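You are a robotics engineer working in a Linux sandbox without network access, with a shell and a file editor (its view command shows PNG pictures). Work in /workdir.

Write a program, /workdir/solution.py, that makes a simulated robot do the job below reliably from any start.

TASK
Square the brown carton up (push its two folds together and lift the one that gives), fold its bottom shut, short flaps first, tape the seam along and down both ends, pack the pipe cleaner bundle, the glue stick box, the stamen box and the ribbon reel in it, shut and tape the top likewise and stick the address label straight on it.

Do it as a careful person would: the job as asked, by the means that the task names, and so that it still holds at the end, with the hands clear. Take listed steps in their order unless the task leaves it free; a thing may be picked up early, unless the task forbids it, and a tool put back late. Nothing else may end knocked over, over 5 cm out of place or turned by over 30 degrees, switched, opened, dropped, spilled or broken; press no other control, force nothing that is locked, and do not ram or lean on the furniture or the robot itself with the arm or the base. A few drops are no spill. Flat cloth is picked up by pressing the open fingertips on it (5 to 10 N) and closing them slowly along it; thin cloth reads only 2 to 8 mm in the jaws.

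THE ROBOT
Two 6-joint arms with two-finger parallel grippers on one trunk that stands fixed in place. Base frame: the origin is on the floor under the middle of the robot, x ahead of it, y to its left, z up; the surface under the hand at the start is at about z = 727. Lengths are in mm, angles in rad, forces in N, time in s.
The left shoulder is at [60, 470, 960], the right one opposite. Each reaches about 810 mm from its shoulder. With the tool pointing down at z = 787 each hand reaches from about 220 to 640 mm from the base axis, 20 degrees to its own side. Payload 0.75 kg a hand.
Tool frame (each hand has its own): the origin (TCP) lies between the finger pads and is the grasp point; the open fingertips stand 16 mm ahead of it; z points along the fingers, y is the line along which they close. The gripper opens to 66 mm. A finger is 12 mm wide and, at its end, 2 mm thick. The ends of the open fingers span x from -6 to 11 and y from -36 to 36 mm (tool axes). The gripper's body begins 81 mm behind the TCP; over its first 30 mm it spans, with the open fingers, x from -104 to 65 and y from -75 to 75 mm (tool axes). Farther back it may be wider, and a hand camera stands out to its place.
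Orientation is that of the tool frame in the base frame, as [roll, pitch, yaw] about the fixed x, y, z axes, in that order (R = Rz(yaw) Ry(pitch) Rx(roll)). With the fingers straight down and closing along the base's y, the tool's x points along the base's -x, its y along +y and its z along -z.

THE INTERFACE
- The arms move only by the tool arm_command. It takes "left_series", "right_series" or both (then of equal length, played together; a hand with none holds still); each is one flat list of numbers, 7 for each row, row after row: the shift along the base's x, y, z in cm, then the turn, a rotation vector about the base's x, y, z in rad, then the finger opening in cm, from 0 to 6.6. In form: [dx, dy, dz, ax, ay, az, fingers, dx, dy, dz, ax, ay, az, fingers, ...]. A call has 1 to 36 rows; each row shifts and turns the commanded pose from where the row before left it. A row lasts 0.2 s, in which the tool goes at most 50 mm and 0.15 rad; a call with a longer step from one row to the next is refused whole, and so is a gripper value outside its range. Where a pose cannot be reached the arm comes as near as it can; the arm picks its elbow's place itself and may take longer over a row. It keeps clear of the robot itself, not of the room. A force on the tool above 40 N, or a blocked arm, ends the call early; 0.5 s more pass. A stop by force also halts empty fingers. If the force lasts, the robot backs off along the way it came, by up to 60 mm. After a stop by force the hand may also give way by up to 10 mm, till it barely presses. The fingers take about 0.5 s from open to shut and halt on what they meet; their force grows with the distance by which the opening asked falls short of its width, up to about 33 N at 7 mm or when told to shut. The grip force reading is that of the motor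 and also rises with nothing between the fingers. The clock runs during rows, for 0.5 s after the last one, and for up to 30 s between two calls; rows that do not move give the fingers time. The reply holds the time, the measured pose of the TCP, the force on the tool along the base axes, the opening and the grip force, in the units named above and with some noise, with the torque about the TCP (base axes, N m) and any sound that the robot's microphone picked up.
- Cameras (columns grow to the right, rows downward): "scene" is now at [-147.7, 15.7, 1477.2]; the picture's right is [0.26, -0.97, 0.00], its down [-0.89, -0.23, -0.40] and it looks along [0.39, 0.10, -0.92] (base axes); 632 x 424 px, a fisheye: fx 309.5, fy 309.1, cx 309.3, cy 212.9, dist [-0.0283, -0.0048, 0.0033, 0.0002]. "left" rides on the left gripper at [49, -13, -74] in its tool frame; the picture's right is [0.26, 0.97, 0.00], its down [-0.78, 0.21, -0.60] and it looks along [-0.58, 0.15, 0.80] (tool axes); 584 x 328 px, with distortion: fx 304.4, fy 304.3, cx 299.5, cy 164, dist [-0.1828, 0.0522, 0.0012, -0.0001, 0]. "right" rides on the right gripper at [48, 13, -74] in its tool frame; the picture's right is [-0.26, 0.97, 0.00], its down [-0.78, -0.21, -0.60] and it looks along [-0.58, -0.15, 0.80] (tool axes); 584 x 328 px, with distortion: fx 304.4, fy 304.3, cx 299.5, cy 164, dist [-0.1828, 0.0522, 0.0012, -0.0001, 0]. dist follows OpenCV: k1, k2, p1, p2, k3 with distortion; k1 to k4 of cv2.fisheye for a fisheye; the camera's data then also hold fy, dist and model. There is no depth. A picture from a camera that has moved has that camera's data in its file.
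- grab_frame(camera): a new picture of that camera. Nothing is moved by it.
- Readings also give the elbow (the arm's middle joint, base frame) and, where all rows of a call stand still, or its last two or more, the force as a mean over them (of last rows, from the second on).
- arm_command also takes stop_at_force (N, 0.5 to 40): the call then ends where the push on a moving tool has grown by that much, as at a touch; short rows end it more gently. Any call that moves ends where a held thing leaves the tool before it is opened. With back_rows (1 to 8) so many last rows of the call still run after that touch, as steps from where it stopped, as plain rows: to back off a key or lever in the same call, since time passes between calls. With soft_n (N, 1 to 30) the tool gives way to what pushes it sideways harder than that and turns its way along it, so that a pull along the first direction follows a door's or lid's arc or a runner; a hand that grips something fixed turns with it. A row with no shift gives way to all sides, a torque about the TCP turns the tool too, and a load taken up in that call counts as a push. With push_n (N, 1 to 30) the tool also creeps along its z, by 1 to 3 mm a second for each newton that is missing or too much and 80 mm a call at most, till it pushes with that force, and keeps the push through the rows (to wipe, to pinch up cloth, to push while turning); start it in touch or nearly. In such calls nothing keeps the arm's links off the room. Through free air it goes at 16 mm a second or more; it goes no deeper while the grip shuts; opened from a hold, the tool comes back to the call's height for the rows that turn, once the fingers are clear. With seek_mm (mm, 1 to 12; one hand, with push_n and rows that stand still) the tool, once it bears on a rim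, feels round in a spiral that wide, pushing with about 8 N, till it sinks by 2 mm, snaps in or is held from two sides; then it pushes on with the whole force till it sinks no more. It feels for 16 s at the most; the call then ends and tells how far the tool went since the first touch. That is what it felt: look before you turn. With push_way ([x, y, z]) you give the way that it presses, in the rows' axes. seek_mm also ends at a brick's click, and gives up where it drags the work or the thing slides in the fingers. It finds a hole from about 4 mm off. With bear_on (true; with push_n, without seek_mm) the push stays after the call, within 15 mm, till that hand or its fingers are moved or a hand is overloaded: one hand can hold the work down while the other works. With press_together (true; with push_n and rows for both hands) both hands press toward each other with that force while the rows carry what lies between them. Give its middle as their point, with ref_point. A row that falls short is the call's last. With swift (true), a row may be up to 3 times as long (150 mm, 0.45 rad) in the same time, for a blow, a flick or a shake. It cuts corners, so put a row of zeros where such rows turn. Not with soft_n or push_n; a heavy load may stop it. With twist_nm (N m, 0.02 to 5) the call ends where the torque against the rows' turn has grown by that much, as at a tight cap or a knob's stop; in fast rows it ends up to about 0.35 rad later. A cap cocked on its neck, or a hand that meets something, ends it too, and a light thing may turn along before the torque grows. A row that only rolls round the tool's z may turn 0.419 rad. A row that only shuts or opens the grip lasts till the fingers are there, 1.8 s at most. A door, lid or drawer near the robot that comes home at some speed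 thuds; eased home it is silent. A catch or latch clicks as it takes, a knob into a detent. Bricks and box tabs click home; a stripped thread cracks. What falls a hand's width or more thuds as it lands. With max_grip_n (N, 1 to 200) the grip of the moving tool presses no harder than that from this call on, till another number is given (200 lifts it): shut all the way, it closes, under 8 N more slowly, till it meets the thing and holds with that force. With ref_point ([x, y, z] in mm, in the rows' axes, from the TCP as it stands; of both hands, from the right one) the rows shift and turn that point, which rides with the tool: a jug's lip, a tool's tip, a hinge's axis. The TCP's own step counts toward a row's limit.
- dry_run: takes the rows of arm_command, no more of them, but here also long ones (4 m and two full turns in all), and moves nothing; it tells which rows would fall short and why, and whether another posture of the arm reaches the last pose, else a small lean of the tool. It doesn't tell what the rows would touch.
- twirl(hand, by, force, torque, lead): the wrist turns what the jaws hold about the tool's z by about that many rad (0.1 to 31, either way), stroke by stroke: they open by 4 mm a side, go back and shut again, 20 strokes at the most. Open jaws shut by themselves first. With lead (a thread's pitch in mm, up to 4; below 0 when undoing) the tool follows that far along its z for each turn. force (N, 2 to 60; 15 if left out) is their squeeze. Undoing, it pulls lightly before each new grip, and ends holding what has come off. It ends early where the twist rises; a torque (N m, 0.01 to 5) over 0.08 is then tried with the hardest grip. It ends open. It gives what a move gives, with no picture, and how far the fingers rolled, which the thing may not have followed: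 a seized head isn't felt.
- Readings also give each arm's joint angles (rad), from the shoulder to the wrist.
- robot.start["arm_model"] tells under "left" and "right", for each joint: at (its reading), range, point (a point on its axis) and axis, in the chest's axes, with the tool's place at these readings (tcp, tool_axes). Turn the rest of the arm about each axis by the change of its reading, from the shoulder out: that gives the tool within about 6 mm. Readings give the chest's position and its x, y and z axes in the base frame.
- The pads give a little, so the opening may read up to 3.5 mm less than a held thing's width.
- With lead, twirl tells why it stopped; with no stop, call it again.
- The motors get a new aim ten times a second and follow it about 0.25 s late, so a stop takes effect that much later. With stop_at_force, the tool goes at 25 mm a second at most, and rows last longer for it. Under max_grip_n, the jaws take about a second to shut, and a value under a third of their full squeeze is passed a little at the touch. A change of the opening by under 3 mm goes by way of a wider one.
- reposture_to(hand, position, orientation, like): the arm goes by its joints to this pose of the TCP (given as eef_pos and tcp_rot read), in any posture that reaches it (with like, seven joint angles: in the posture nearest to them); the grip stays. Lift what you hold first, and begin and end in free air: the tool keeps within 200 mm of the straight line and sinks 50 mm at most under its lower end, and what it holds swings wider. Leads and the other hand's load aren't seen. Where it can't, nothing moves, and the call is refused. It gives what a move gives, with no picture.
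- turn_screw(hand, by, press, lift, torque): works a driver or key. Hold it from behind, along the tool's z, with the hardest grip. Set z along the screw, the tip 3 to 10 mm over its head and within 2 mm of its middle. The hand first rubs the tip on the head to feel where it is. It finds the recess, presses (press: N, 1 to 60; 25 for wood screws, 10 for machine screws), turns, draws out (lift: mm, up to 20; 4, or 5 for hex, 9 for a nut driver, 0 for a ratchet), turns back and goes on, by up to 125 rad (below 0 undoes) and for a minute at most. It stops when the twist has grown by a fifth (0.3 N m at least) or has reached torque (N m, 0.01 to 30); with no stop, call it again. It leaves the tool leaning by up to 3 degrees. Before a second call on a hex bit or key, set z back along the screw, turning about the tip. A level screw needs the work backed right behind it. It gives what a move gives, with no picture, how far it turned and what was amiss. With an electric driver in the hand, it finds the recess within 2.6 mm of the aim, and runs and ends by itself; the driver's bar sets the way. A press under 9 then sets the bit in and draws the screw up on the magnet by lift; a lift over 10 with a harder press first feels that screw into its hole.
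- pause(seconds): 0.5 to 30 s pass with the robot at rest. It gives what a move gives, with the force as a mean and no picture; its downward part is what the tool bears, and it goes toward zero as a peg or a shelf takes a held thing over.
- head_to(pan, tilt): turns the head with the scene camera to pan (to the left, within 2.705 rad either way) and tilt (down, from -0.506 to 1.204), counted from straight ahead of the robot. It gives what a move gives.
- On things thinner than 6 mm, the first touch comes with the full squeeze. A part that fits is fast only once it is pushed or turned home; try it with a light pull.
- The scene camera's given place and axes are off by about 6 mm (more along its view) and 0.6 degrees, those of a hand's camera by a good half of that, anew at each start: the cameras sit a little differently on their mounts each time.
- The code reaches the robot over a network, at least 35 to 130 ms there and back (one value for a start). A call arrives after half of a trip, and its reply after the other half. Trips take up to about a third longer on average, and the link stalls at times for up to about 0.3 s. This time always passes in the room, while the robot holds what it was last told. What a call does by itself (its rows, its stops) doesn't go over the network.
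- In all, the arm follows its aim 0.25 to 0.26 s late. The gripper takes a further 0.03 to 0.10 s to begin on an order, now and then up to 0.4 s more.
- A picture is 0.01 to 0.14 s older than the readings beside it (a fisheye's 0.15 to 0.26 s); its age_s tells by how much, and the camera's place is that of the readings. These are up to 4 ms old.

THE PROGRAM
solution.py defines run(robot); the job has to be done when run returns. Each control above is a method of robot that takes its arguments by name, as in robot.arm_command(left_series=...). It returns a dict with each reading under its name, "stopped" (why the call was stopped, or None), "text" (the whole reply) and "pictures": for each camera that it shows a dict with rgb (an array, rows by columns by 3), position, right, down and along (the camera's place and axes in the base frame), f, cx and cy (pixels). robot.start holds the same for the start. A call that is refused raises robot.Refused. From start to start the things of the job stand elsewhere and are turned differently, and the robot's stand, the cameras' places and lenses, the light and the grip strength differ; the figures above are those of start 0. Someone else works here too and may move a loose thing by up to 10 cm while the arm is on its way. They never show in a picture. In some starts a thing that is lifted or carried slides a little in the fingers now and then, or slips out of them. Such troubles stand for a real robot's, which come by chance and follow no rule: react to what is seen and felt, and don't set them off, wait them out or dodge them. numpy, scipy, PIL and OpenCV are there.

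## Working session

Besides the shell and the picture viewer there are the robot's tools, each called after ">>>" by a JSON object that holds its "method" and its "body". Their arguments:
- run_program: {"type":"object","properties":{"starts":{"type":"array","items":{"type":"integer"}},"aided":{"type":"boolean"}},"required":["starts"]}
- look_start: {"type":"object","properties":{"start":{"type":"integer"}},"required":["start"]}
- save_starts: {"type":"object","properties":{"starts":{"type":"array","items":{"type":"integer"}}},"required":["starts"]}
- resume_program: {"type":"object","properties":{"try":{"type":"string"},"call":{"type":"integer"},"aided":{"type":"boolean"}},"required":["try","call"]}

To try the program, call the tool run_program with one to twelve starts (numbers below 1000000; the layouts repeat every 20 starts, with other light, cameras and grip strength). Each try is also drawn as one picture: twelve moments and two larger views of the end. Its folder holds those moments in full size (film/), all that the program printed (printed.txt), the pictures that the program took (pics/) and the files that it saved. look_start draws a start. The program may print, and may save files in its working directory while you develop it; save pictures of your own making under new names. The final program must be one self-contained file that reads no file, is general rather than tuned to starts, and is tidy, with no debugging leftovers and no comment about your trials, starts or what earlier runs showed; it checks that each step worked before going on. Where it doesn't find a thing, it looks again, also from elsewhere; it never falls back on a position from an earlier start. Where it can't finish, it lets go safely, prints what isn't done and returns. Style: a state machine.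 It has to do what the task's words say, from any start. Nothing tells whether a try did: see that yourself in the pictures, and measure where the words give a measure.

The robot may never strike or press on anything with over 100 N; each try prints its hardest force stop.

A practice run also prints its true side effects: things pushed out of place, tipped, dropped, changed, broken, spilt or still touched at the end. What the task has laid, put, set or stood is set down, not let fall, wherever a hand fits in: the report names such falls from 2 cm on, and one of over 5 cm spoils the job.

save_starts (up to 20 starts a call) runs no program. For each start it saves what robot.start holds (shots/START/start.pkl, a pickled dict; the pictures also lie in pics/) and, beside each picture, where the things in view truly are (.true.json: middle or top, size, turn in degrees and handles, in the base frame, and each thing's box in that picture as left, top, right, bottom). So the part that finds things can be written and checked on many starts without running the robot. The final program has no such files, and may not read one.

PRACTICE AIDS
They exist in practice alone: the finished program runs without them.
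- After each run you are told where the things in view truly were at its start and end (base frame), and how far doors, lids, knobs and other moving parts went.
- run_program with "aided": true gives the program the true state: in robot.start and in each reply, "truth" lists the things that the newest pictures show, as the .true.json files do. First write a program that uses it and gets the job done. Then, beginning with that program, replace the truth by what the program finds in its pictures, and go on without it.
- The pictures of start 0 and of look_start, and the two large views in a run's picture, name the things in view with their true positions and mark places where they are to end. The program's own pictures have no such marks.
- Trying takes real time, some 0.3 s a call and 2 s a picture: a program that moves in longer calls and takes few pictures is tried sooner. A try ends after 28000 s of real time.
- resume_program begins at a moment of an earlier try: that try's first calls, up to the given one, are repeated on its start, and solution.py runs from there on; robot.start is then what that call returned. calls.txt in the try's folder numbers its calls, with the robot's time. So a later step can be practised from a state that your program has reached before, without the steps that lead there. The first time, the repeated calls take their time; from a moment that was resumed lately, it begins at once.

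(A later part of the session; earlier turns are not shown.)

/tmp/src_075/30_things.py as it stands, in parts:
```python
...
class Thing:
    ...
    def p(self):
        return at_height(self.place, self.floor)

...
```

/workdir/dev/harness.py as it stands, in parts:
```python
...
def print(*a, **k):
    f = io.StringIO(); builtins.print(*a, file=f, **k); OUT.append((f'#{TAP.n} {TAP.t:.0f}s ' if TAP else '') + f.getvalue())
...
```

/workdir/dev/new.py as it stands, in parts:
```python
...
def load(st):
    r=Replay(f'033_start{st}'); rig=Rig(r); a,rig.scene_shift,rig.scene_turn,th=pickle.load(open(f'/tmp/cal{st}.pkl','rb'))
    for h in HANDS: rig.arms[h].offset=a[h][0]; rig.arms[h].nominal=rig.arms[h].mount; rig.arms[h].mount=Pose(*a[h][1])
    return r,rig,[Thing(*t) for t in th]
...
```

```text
start 219: the program ran to its end; ended at 1149 s after 508 calls; force stops 0; side effects: none; picture: runs/076_start219/film.png
truly, at the start (base frame, mm): brown carton middle [377.0, -130.0, 729.0], turned -86.0 degrees; pipe cleaner bundle middle [417.0, 28.0, 739.0], turned -179.0 degrees; brown carton inside top [332.0, -133.0, 805.0], turned -86.0 degrees; glue stick box middle [286.0, 120.0, 734.0], turned 20.0 degrees; stamen box middle [396.0, 109.0, 739.0], turned 124.0 degrees; ribbon reel middle [460.0, 222.0, 737.0], turned -100.0 degrees; address label middle [557.0, 117.0, 800.0], turned -82.0 degrees; brown carton left bottom flap middle [290.0, -105.0, 735.0], turned to 0.0 degrees (shut 90.0, open 0.0); brown carton front bottom flap middle [288.0, -135.0, 729.0], turned to 0.0 degrees (shut 90.0, open 0.0); brown carton left wall middle [375.0, -100.0, 735.0], turned to 2.0 degrees (shut 90.0, open 0.0); brown carton back bottom flap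 middle [298.0, -285.0, 738.0], turned to 0.0 degrees (shut 90.0, open 0.0); brown carton back wall middle [386.0, -279.0, 738.0], turned to 178.0 degrees (shut 90.0, open 0.0); brown carton left top flap middle [460.0, -94.0, 735.0], turned to 0.0 degrees (shut 90.0, open 0.0); brown carton front top flap middle [466.0, -124.0, 729.0], turned to 0.0 degrees (shut 90.0, open 0.0); brown carton back top flap middle [475.0, -274.0, 738.0], turned to 0.0 degrees (shut 90.0, open 0.0); label feeder middle [594.0, 123.0, 762.0], turned -82.0 degrees
truly, at the end (base frame, mm): brown carton middle [414.0, -110.0, 779.0], turned -46.0 degrees; address label middle [381.0, -133.0, 832.0], turned -135.0 degrees; hamper tray middle [366.0, 440.0, 740.0], turned -90.0 degrees; blue tape gun middle [435.0, -519.0, 754.0], turned 10.0 degrees; brown carton back top flap middle [331.0, -190.0, 830.0], turned to 89.9 degrees (shut 90.0, open 0.0); brown carton back wall middle [303.0, -216.0, 779.0], turned to 90.1 degrees (shut 90.0, open 0.0)
truly, parts that move: brown carton left bottom flap turns from 90 (shut) to 0 (open) degrees: 0 at the start, 0 to 129.7 on the way, 89.7 at the end; brown carton front bottom flap turns from 90 (shut) to 0 (open) degrees: 0 at the start, -0.1 to 90.3 on the way, 89.9 at the end; brown carton left wall turns from 90 (shut) to 0 (open) degrees: 2 at the start, 2 to 135 on the way, 89.9 at the end; brown carton back bottom flap turns from 90 (shut) to 0 (open) degrees: 0 at the start, -1 to 90.3 on the way, 89.9 at the end; brown carton back wall turns from 90 (shut) to 0 (open) degrees: 178 at the start, 45 to 178 on the way, 90.1 at the end; brown carton left top flap turns from 90 (shut) to 0 (open) degrees: 0 at the start, 0 to 129.7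 on the way, 89.8 at the end; brown carton front top flap turns from 90 (shut) to 0 (open) degrees: 0 at the start, -96.3 to 90.3 on the way, 90.1 at the end; brown carton back top flap turns from 90 (shut) to 0 (open) degrees: 0 at the start, -100.6 to 90.3 on the way, 89.9 at the end
The job is done.

start 220: the program ran to its end; ended at 1285 s after 546 calls; force stops 0; side effects: none; picture: runs/076_start220/film.png
truly, at the start (base frame, mm): pipe cleaner bundle middle [330.0, -2.0, 737.0], turned 11.0 degrees; brown carton inside top [340.0, -203.0, 805.0], turned -123.0 degrees; glue stick box middle [234.0, 61.0, 734.0], turned 0.0 degrees; stamen box middle [258.0, 133.0, 739.0], turned -83.0 degrees; ribbon reel middle [342.0, 101.0, 737.0], turned -41.0 degrees; address label middle [465.0, 23.0, 800.0], turned -96.0 degrees; brown carton front top flap middle [452.0, -275.0, 729.0], turned to 0.0 degrees (shut 90.0, open 0.0); brown carton left top flap middle [465.0, -247.0, 735.0], turned to 0.0 degrees (shut 90.0, open 0.0); brown carton left wall middle [394.0, -201.0, 735.0], turned to 2.0 degrees (shut 90.0, open 0.0); brown carton back top flap middle [372.0, -401.0, 738.0], turned to 0.0 degrees (shut 90.0, open 0.0); brown carton back wall middle [297.0, -353.0, 738.0], turned to 178.0 degrees (shut 90.0, open 0.0); brown carton left bottom flap middle [322.0, -156.0, 735.0], turned to 0.0 degrees (shut 90.0, open 0.0); brown carton front bottom flap middle [303.0, -179.0, 729.0], turned to 0.0 degrees (shut 90.0, open 0.0); brown carton back bottom flap middle [222.0, -305.0, 738.0], turned to 0.0 degrees (shut 90.0, open 0.0); carton leaflet middle [689.0, -287.0, 858.0], turned -92.0 degrees; label feeder middle [503.0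, 19.0, 762.0], turned -96.0 degrees
truly, at the end (base frame, mm): brown carton middle [415.0, -149.0, 779.0], turned -45.0 degrees; address label middle [381.0, -170.0, 832.0], turned -135.0 degrees; blue tape gun middle [393.0, -610.0, 754.0], turned 5.0 degrees; hamper tray middle [316.0, 340.0, 740.0], turned -90.0 degrees; brown carton back top flap middle [333.0, -231.0, 830.0], turned to 89.9 degrees (shut 90.0, open 0.0); brown carton back wall middle [306.0, -258.0, 779.0], turned to 90.4 degrees (shut 90.0, open 0.0); brown carton right wall middle [435.0, -280.0, 779.0], turned to 89.6 degrees (shut 90.0, open 0.0); brown carton left top flap middle [312.0, -155.0, 826.0], turned to 90.0 degrees (shut 90.0, open 0.0); brown carton front top flap middle [387.0, -176.0, 830.0], turned to 90.3 degrees (shut 90.0, open 0.0)
truly, parts that move: brown carton front top flap turns from 90 (shut) to 0 (open) degrees: 0 at the start, -94.4 to 90.3 on the way, 90.3 at the end; brown carton left top flap turns from 90 (shut) to 0 (open) degrees: 0 at the start, 0 to 129.5 on the way, 90 at the end; brown carton left wall turns from 90 (shut) to 0 (open) degrees: 2 at the start, 2 to 135 on the way, 89.6 at the end; brown carton back top flap turns from 90 (shut) to 0 (open) degrees: 0 at the start, -98.4 to 90.3 on the way, 89.9 at the end; brown carton back wall turns from 90 (shut) to 0 (open) degrees: 178 at the start, 45 to 178 on the way, 90.4 at the end; brown carton left bottom flap turns from 90 (shut) to 0 (open) degrees: 0 at the start, 0 to 130 on the way, 89.7 at the end; brown carton front bottom flap turns from 90 (shut) to 0 (open) degrees: 0 at the start, -0.3 to 90.3 on the way, 89.9 at the end; brown carton back bottom flap turns from 90 (shut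) to 0 (open) degrees: 0 at the start, -0.9 to 90.3 on the way, 89.9 at the end
fetch_gun: stopped in row 12 (right hand): the held thing left the tool; the commanded pose is now the measured one
pack: the fingers missed the glue stick box
check_packed: the glue stick box is not in the carton
The job is done.

start 221: the program ran to its end; ended at 1248 s after 535 calls; force stops 0; side effects: none; picture: runs/076_start221/film.png
truly, at the start (base frame, mm): pipe cleaner bundle middle [333.0, -119.0, 739.0], turned 82.0 degrees; brown carton inside top [465.0, -259.0, 805.0], turned -110.0 degrees; glue stick box middle [422.0, 11.0, 734.0], turned -7.0 degrees; stamen box middle [305.0, 27.0, 739.0], turned -109.0 degrees; ribbon reel middle [455.0, -67.0, 737.0], turned -19.0 degrees; address label middle [559.0, 26.0, 800.0], turned -68.0 degrees; brown carton front bottom flap middle [423.0, -244.0, 729.0], turned to 0.0 degrees (shut 90.0, open 0.0); label feeder middle [594.0, 40.0, 762.0], turned -68.0 degrees; brown carton left bottom flap middle [437.0, -217.0, 735.0], turned to 0.0 degrees (shut 90.0, open 0.0); brown carton back bottom flap middle [373.0, -385.0, 738.0], turned to 0.0 degrees (shut 90.0, open 0.0); brown carton left wall middle [517.0, -246.0, 735.0], turned to 2.0 degrees (shut 90.0, open 0.0); brown carton back wall middle [456.0, -415.0, 738.0], turned to 178.0 degrees (shut 90.0, open 0.0); hamper tray middle [416.0, 290.0, 740.0], turned -90.0 degrees; brown carton left top flap middle [597.0, -274.0, 735.0], turned to 0.0 degrees (shut 90.0, open 0.0); brown carton front top flap middle [591.0, -304.0, 729.0], turned to 0.0 degrees (shut 90.0, open 0.0); brown carton back top flap middle [540.0, -445.0, 738.0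], turned to 0.0 degrees (shut 90.0, open 0.0)
truly, at the end (base frame, mm): brown carton middle [422.0, -148.0, 779.0], turned -46.0 degrees; address label middle [386.0, -168.0, 832.0], turned -136.0 degrees; brown carton back top flap middle [339.0, -228.0, 830.0], turned to 90.0 degrees (shut 90.0, open 0.0); brown carton back wall middle [312.0, -255.0, 779.0], turned to 90.2 degrees (shut 90.0, open 0.0); brown carton right top flap middle [414.0, -251.0, 826.0], turned to 90.0 degrees (shut 90.0, open 0.0); blue tape gun middle [476.0, -661.0, 754.0], turned 12.0 degrees; brown carton right wall middle [441.0, -278.0, 779.0], turned to 89.8 degrees (shut 90.0, open 0.0); hamper tray middle [416.0, 290.0, 740.0], turned -90.0 degrees
truly, parts that move: brown carton front bottom flap turns from 90 (shut) to 0 (open) degrees: 0 at the start, -0.1 to 90.3 on the way, 89.9 at the end; brown carton left bottom flap turns from 90 (shut) to 0 (open) degrees: 0 at the start, 0 to 129.6 on the way, 89.7 at the end; brown carton back bottom flap turns from 90 (shut) to 0 (open) degrees: 0 at the start, -1.1 to 90.3 on the way, 89.9 at the end; brown carton left wall turns from 90 (shut) to 0 (open) degrees: 2 at the start, 2 to 135 on the way, 89.8 at the end; brown carton back wall turns from 90 (shut) to 0 (open) degrees: 178 at the start, 45 to 178 on the way, 90.2 at the end; brown carton left top flap turns from 90 (shut) to 0 (open) degrees: 0 at the start, 0 to 129.2 on the way, 90 at the end; brown carton front top flap turns from 90 (shut) to 0 (open) degrees: 0 at the start, -95.7 to 90.3 on the way, 90.3 at the end; brown carton back top flap turns from 90 (shut) to 0 (open) degrees: 0 at the start, -99.2 to 90.3 on the way, 90 at the end
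pack: stopped in row 9 (right hand): the held thing left the tool; the commanded pose is now the measured one
check_packed: the ribbon reel is not in the carton
The job is done.

start 222: the program ran to its end; ended at 1315 s after 535 calls; force stops 0; side effects: none; picture: runs/076_start222/film.png
truly, at the start (base frame, mm): pipe cleaner bundle middle [299.0, -30.0, 737.0], turned -2.0 degrees; brown carton inside top [372.0, -197.0, 805.0], turned -116.0 degrees; glue stick box middle [226.0, 39.0, 734.0], turned 4.0 degrees; stamen box middle [237.0, -129.0, 741.0], turned 90.0 degrees; ribbon reel middle [265.0, 122.0, 737.0], turned -143.0 degrees; address label middle [478.0, 71.0, 800.0], turned -79.0 degrees; brown carton back bottom flap middle [266.0, -312.0, 738.0], turned to 0.0 degrees (shut 90.0, open 0.0); brown carton back wall middle [346.0, -352.0, 738.0], turned to 178.0 degrees (shut 90.0, open 0.0); brown carton front bottom flap middle [332.0, -178.0, 729.0], turned to 0.0 degrees (shut 90.0, open 0.0); brown carton left bottom flap middle [349.0, -152.0, 735.0], turned to 0.0 degrees (shut 90.0, open 0.0); brown carton left wall middle [425.0, -190.0, 735.0], turned to 2.0 degrees (shut 90.0, open 0.0); brown carton back top flap middle [426.0, -391.0, 738.0], turned to 0.0 degrees (shut 90.0, open 0.0); brown carton left top flap middle [502.0, -227.0, 735.0], turned to 0.0 degrees (shut 90.0, open 0.0); brown carton front top flap middle [492.0, -256.0, 729.0], turned to 0.0 degrees (shut 90.0, open 0.0); label feeder middle [516.0, 78.0, 762.0], turned -79.0 degrees; hamper tray middle [316.0, 340.0, 740.0], turned -90.0 degrees
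truly, at the end (base frame, mm): brown carton middle [421.0, -148.0, 779.0], turned -46.0 degrees; address label middle [387.0, -170.0, 832.0], turned -136.0 degrees; blue tape gun middle [387.0, -599.0, 754.0], turned 8.0 degrees; hamper tray middle [316.0, 340.0, 740.0], turned -90.0 degrees; brown carton back top flap middle [338.0, -228.0, 830.0], turned to 90.0 degrees (shut 90.0, open 0.0); brown carton back wall middle [310.0, -255.0, 779.0], turned to 90.2 degrees (shut 90.0, open 0.0); brown carton right wall middle [440.0, -278.0, 779.0], turned to 89.8 degrees (shut 90.0, open 0.0); brown carton left top flap middle [318.0, -152.0, 826.0], turned to 90.0 degrees (shut 90.0, open 0.0); brown carton front top flap middle [393.0, -174.0, 830.0], turned to 90.3 degrees (shut 90.0, open 0.0)
truly, parts that move: brown carton back bottom flap turns from 90 (shut) to 0 (open) degrees: 0 at the start, -1 to 90.3 on the way, 89.9 at the end; brown carton back wall turns from 90 (shut) to 0 (open) degrees: 178 at the start, 45 to 178 on the way, 90.2 at the end; brown carton front bottom flap turns from 90 (shut) to 0 (open) degrees: 0 at the start, -0.1 to 90.3 on the way, 89.9 at the end; brown carton left bottom flap turns from 90 (shut) to 0 (open) degrees: 0 at the start, 0 to 130 on the way, 89.7 at the end; brown carton left wall turns from 90 (shut) to 0 (open) degrees: 2 at the start, 2 to 135 on the way, 89.8 at the end; brown carton back top flap turns from 90 (shut) to 0 (open) degrees: 0 at the start, -96 to 90.3 on the way, 90 at the end; brown carton left top flap turns from 90 (shut) to 0 (open) degrees: 0 at the start, 0 to 129.7 on the way, 90 at the end; brown carton front top flap turns from 90 (shut) to 0 (open) degrees: 0 at the start, -95 to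 90.3 on the way, 90.3 at the end
The job is done.

start 223: the program ran to its end; ended at 1123 s after 491 calls; force stops 0; side effects: none; picture: runs/076_start223/film.png
truly, at the start (base frame, mm): brown carton middle [453.0, -197.0, 729.0], turned -94.0 degrees; pipe cleaner bundle middle [411.0, 34.0, 737.0], turned -2.0 degrees; brown carton inside top [408.0, -194.0, 805.0], turned -94.0 degrees; glue stick box middle [355.0, 89.0, 734.0], turned 0.0 degrees; stamen box middle [351.0, 151.0, 739.0], turned -8.0 degrees; ribbon reel middle [456.0, 103.0, 737.0], turned 170.0 degrees; address label middle [557.0, 93.0, 800.0], turned -92.0 degrees; brown carton back bottom flap middle [355.0, -341.0, 738.0], turned to 0.0 degrees (shut 90.0, open 0.0); label feeder middle [595.0, 92.0, 762.0], turned -92.0 degrees; brown carton front bottom flap middle [364.0, -191.0, 729.0], turned to 0.0 degrees (shut 90.0, open 0.0); brown carton left bottom flap middle [370.0, -161.0, 735.0], turned to 0.0 degrees (shut 90.0, open 0.0); brown carton back wall middle [443.0, -346.0, 738.0], turned to 178.0 degrees (shut 90.0, open 0.0); brown carton left wall middle [454.0, -167.0, 735.0], turned to 2.0 degrees (shut 90.0, open 0.0); brown carton back top flap middle [532.0, -352.0, 738.0], turned to 0.0 degrees (shut 90.0, open 0.0); brown carton left top flap middle [539.0, -172.0, 735.0], turned to 0.0 degrees (shut 90.0, open 0.0); brown carton front top flap middle [541.0, -202.0, 729.0], turned to 0.0 degrees (shut 90.0, open 0.0)
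truly, at the end (base frame, mm): brown carton middle [416.0, -148.0, 779.0], turned -46.0 degrees; address label middle [384.0, -170.0, 832.0], turned -136.0 degrees; brown carton back top flap middle [334.0, -229.0, 830.0], turned to 90.0 degrees (shut 90.0, open 0.0); blue tape gun middle [450.0, -545.0, 754.0], turned 10.0 degrees; brown carton back wall middle [307.0, -256.0, 779.0], turned to 90.4 degrees (shut 90.0, open 0.0); hamper tray middle [416.0, 390.0, 740.0], turned -90.0 degrees; brown carton left top flap middle [314.0, -152.0, 826.0], turned to 90.0 degrees (shut 90.0, open 0.0); brown carton front top flap middle [389.0, -174.0, 830.0], turned to 90.3 degrees (shut 90.0, open 0.0)
truly, parts that move: brown carton back bottom flap turns from 90 (shut) to 0 (open) degrees: 0 at the start, -0.8 to 90.3 on the way, 89.9 at the end; brown carton front bottom flap turns from 90 (shut) to 0 (open) degrees: 0 at the start, 0 to 90.3 on the way, 89.9 at the end; brown carton left bottom flap turns from 90 (shut) to 0 (open) degrees: 0 at the start, 0 to 129.4 on the way, 89.7 at the end; brown carton back wall turns from 90 (shut) to 0 (open) degrees: 178 at the start, 45 to 178 on the way, 90.4 at the end; brown carton left wall turns from 90 (shut) to 0 (open) degrees: 2 at the start, 2 to 135 on the way, 89.6 at the end; brown carton back top flap turns from 90 (shut) to 0 (open) degrees: 0 at the start, -97.1 to 90.3 on the way, 90 at the end; brown carton left top flap turns from 90 (shut) to 0 (open) degrees: 0 at the start, 0 to 129.8 on the way, 90 at the end; brown carton front top flap turns from 90 (shut) to 0 (open) degrees: 0 at the start, -92 to 90.3 on the way, 90.3 at the end
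The job is done.
```

```bash
cd /workdir/dev
python3 sheet.py 076; python3 - <<'E'
import glob,json,cv2,numpy as np
d='/workdir/runs/076_start213'; P=[]
for f in sorted(glob.glob(d+'/pics/*.json'),key=lambda f:int(f.split('/')[-1].split('_')[0])):
    if 'true' not in f: j=json.load(open(f)); P.append((f[:-5]+'.png',f.split('_')[-1][:-5],j['position'],j['along']))
# scene pictures right after a look at the gun that follows taping
idx=[i for i,p in enumerate(P) if i>25 and p[1]=='scene' and P[i-1][1]=='right' and P[i-1][2][1]<-520 and P[i-2][1]=='left' and P[i-2][2][2]<1000]
rows=[]
for i in idx:
    a=cv2.resize(cv2.imread(P[i][0])[150:300,265:415],(328,328),interpolation=cv2.INTER_CUBIC); b=cv2.resize(cv2.imread(P[i+1][0]),(584,328)); print(P[i][0][-14:],P[i+1][0][-14:]); rows.append(np.hstack([a,b]))
cv2.imwrite('/tmp/c.png',np.vstack(rows))
E
```

```text
/245_scene.png /247_right.png
/332_scene.png /334_right.png
/638_scene.png /640_right.png
/713_scene.png /715_right.png
```

View /tmp/a.png

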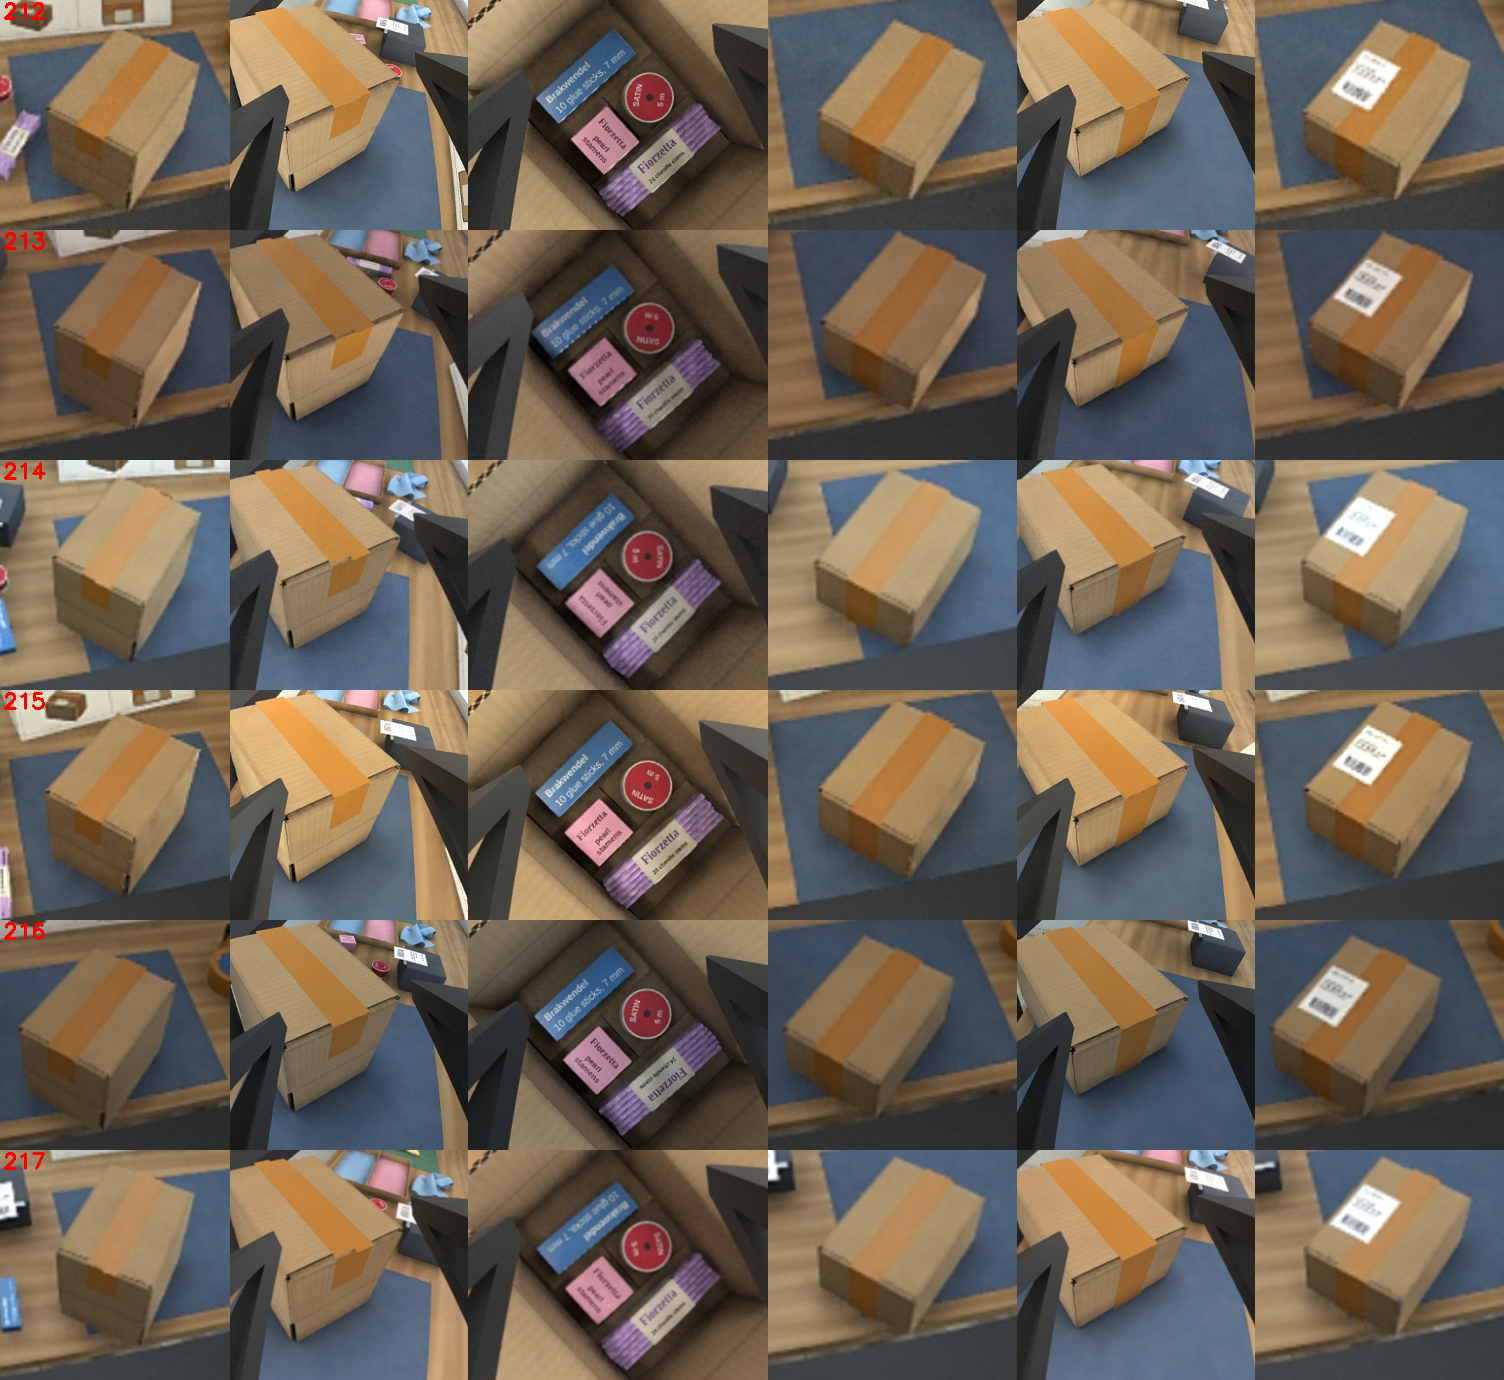

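View /tmp/b.png

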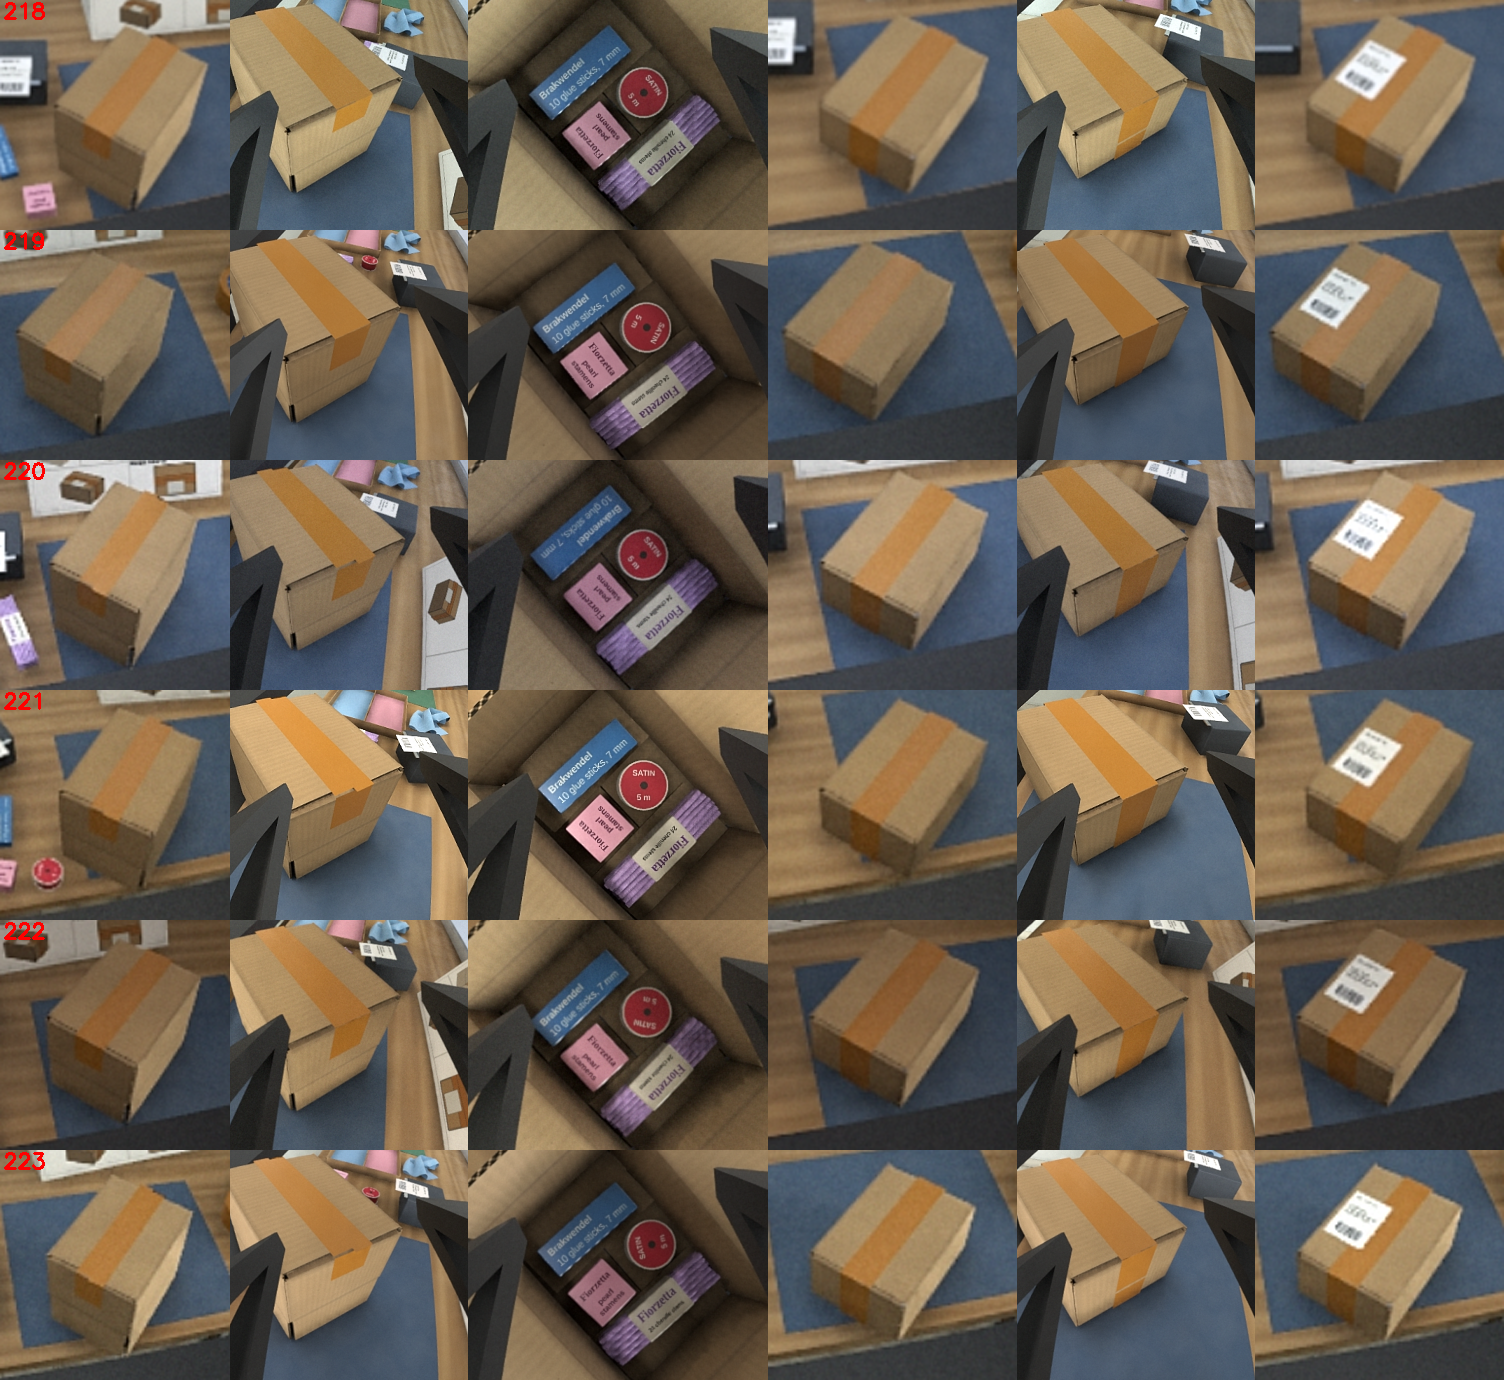

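View /tmp/c.png

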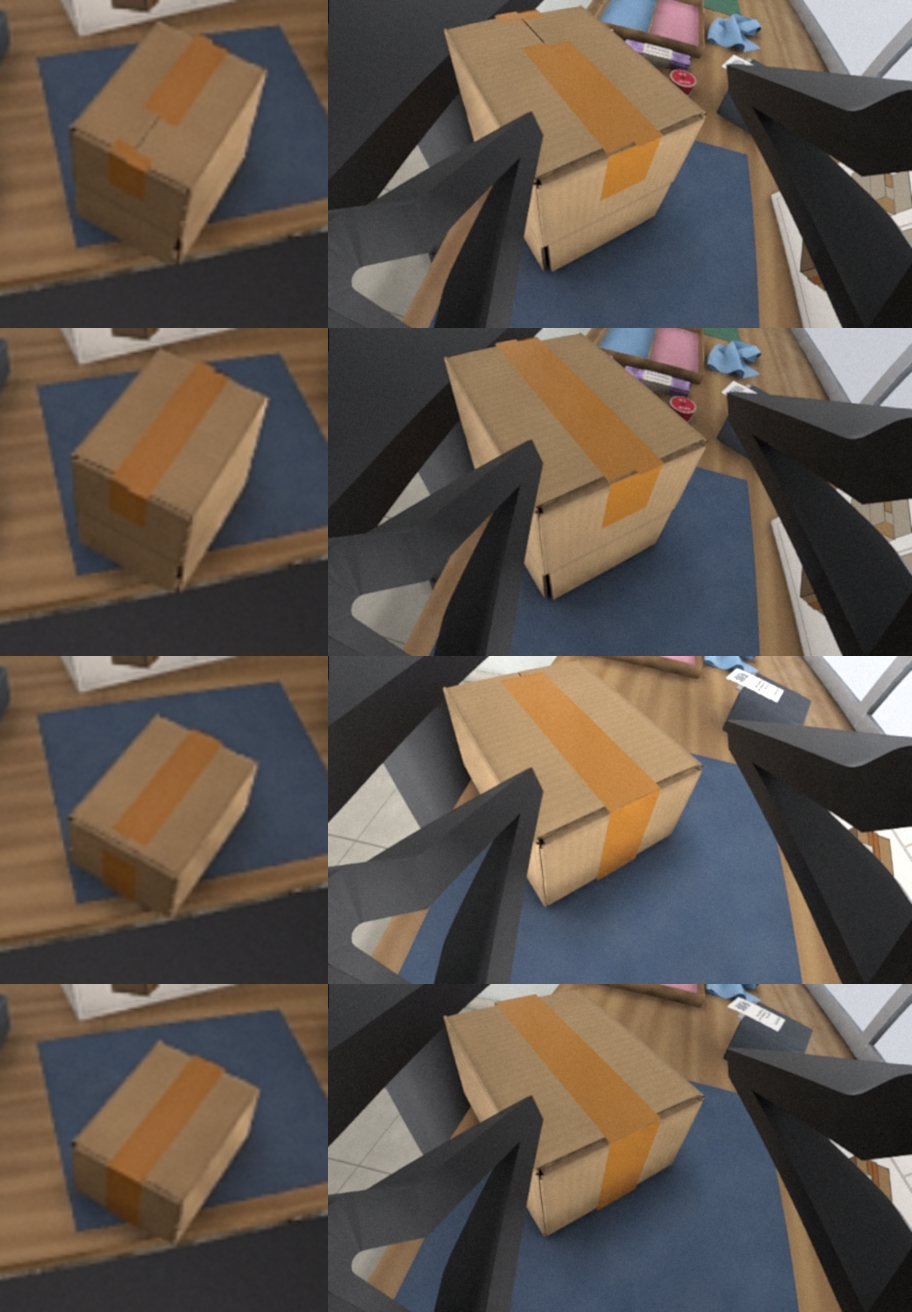

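```bash
cd /workdir; cmp solution.py runs/075_start200/solution.py && cmp solution.py runs/076_start223/solution.py && echo "solution.py is the file that ran all 24"; cat runs/07[56]_*/printed.txt | sed -E 's/(ribbon reel|glue stick box|stamen box|pipe cleaner bundle)/ITEM/; s/row [0-9]+//; s/; the commanded.*//' | sort | uniq -c
```

```text
solution.py is the file that ran all 24
     24 The job is done.
      9 check_packed: the ITEM is not in the carton
      2 check_tape: the tape does not cover the seam
      1 fetch_gun: stopped in  (right hand): the held thing left the tool
      3 pack: stopped in  (right hand): the held thing left the tool
      1 pack: the ITEM is no longer where it was
      8 pack: the fingers missed the ITEM
```

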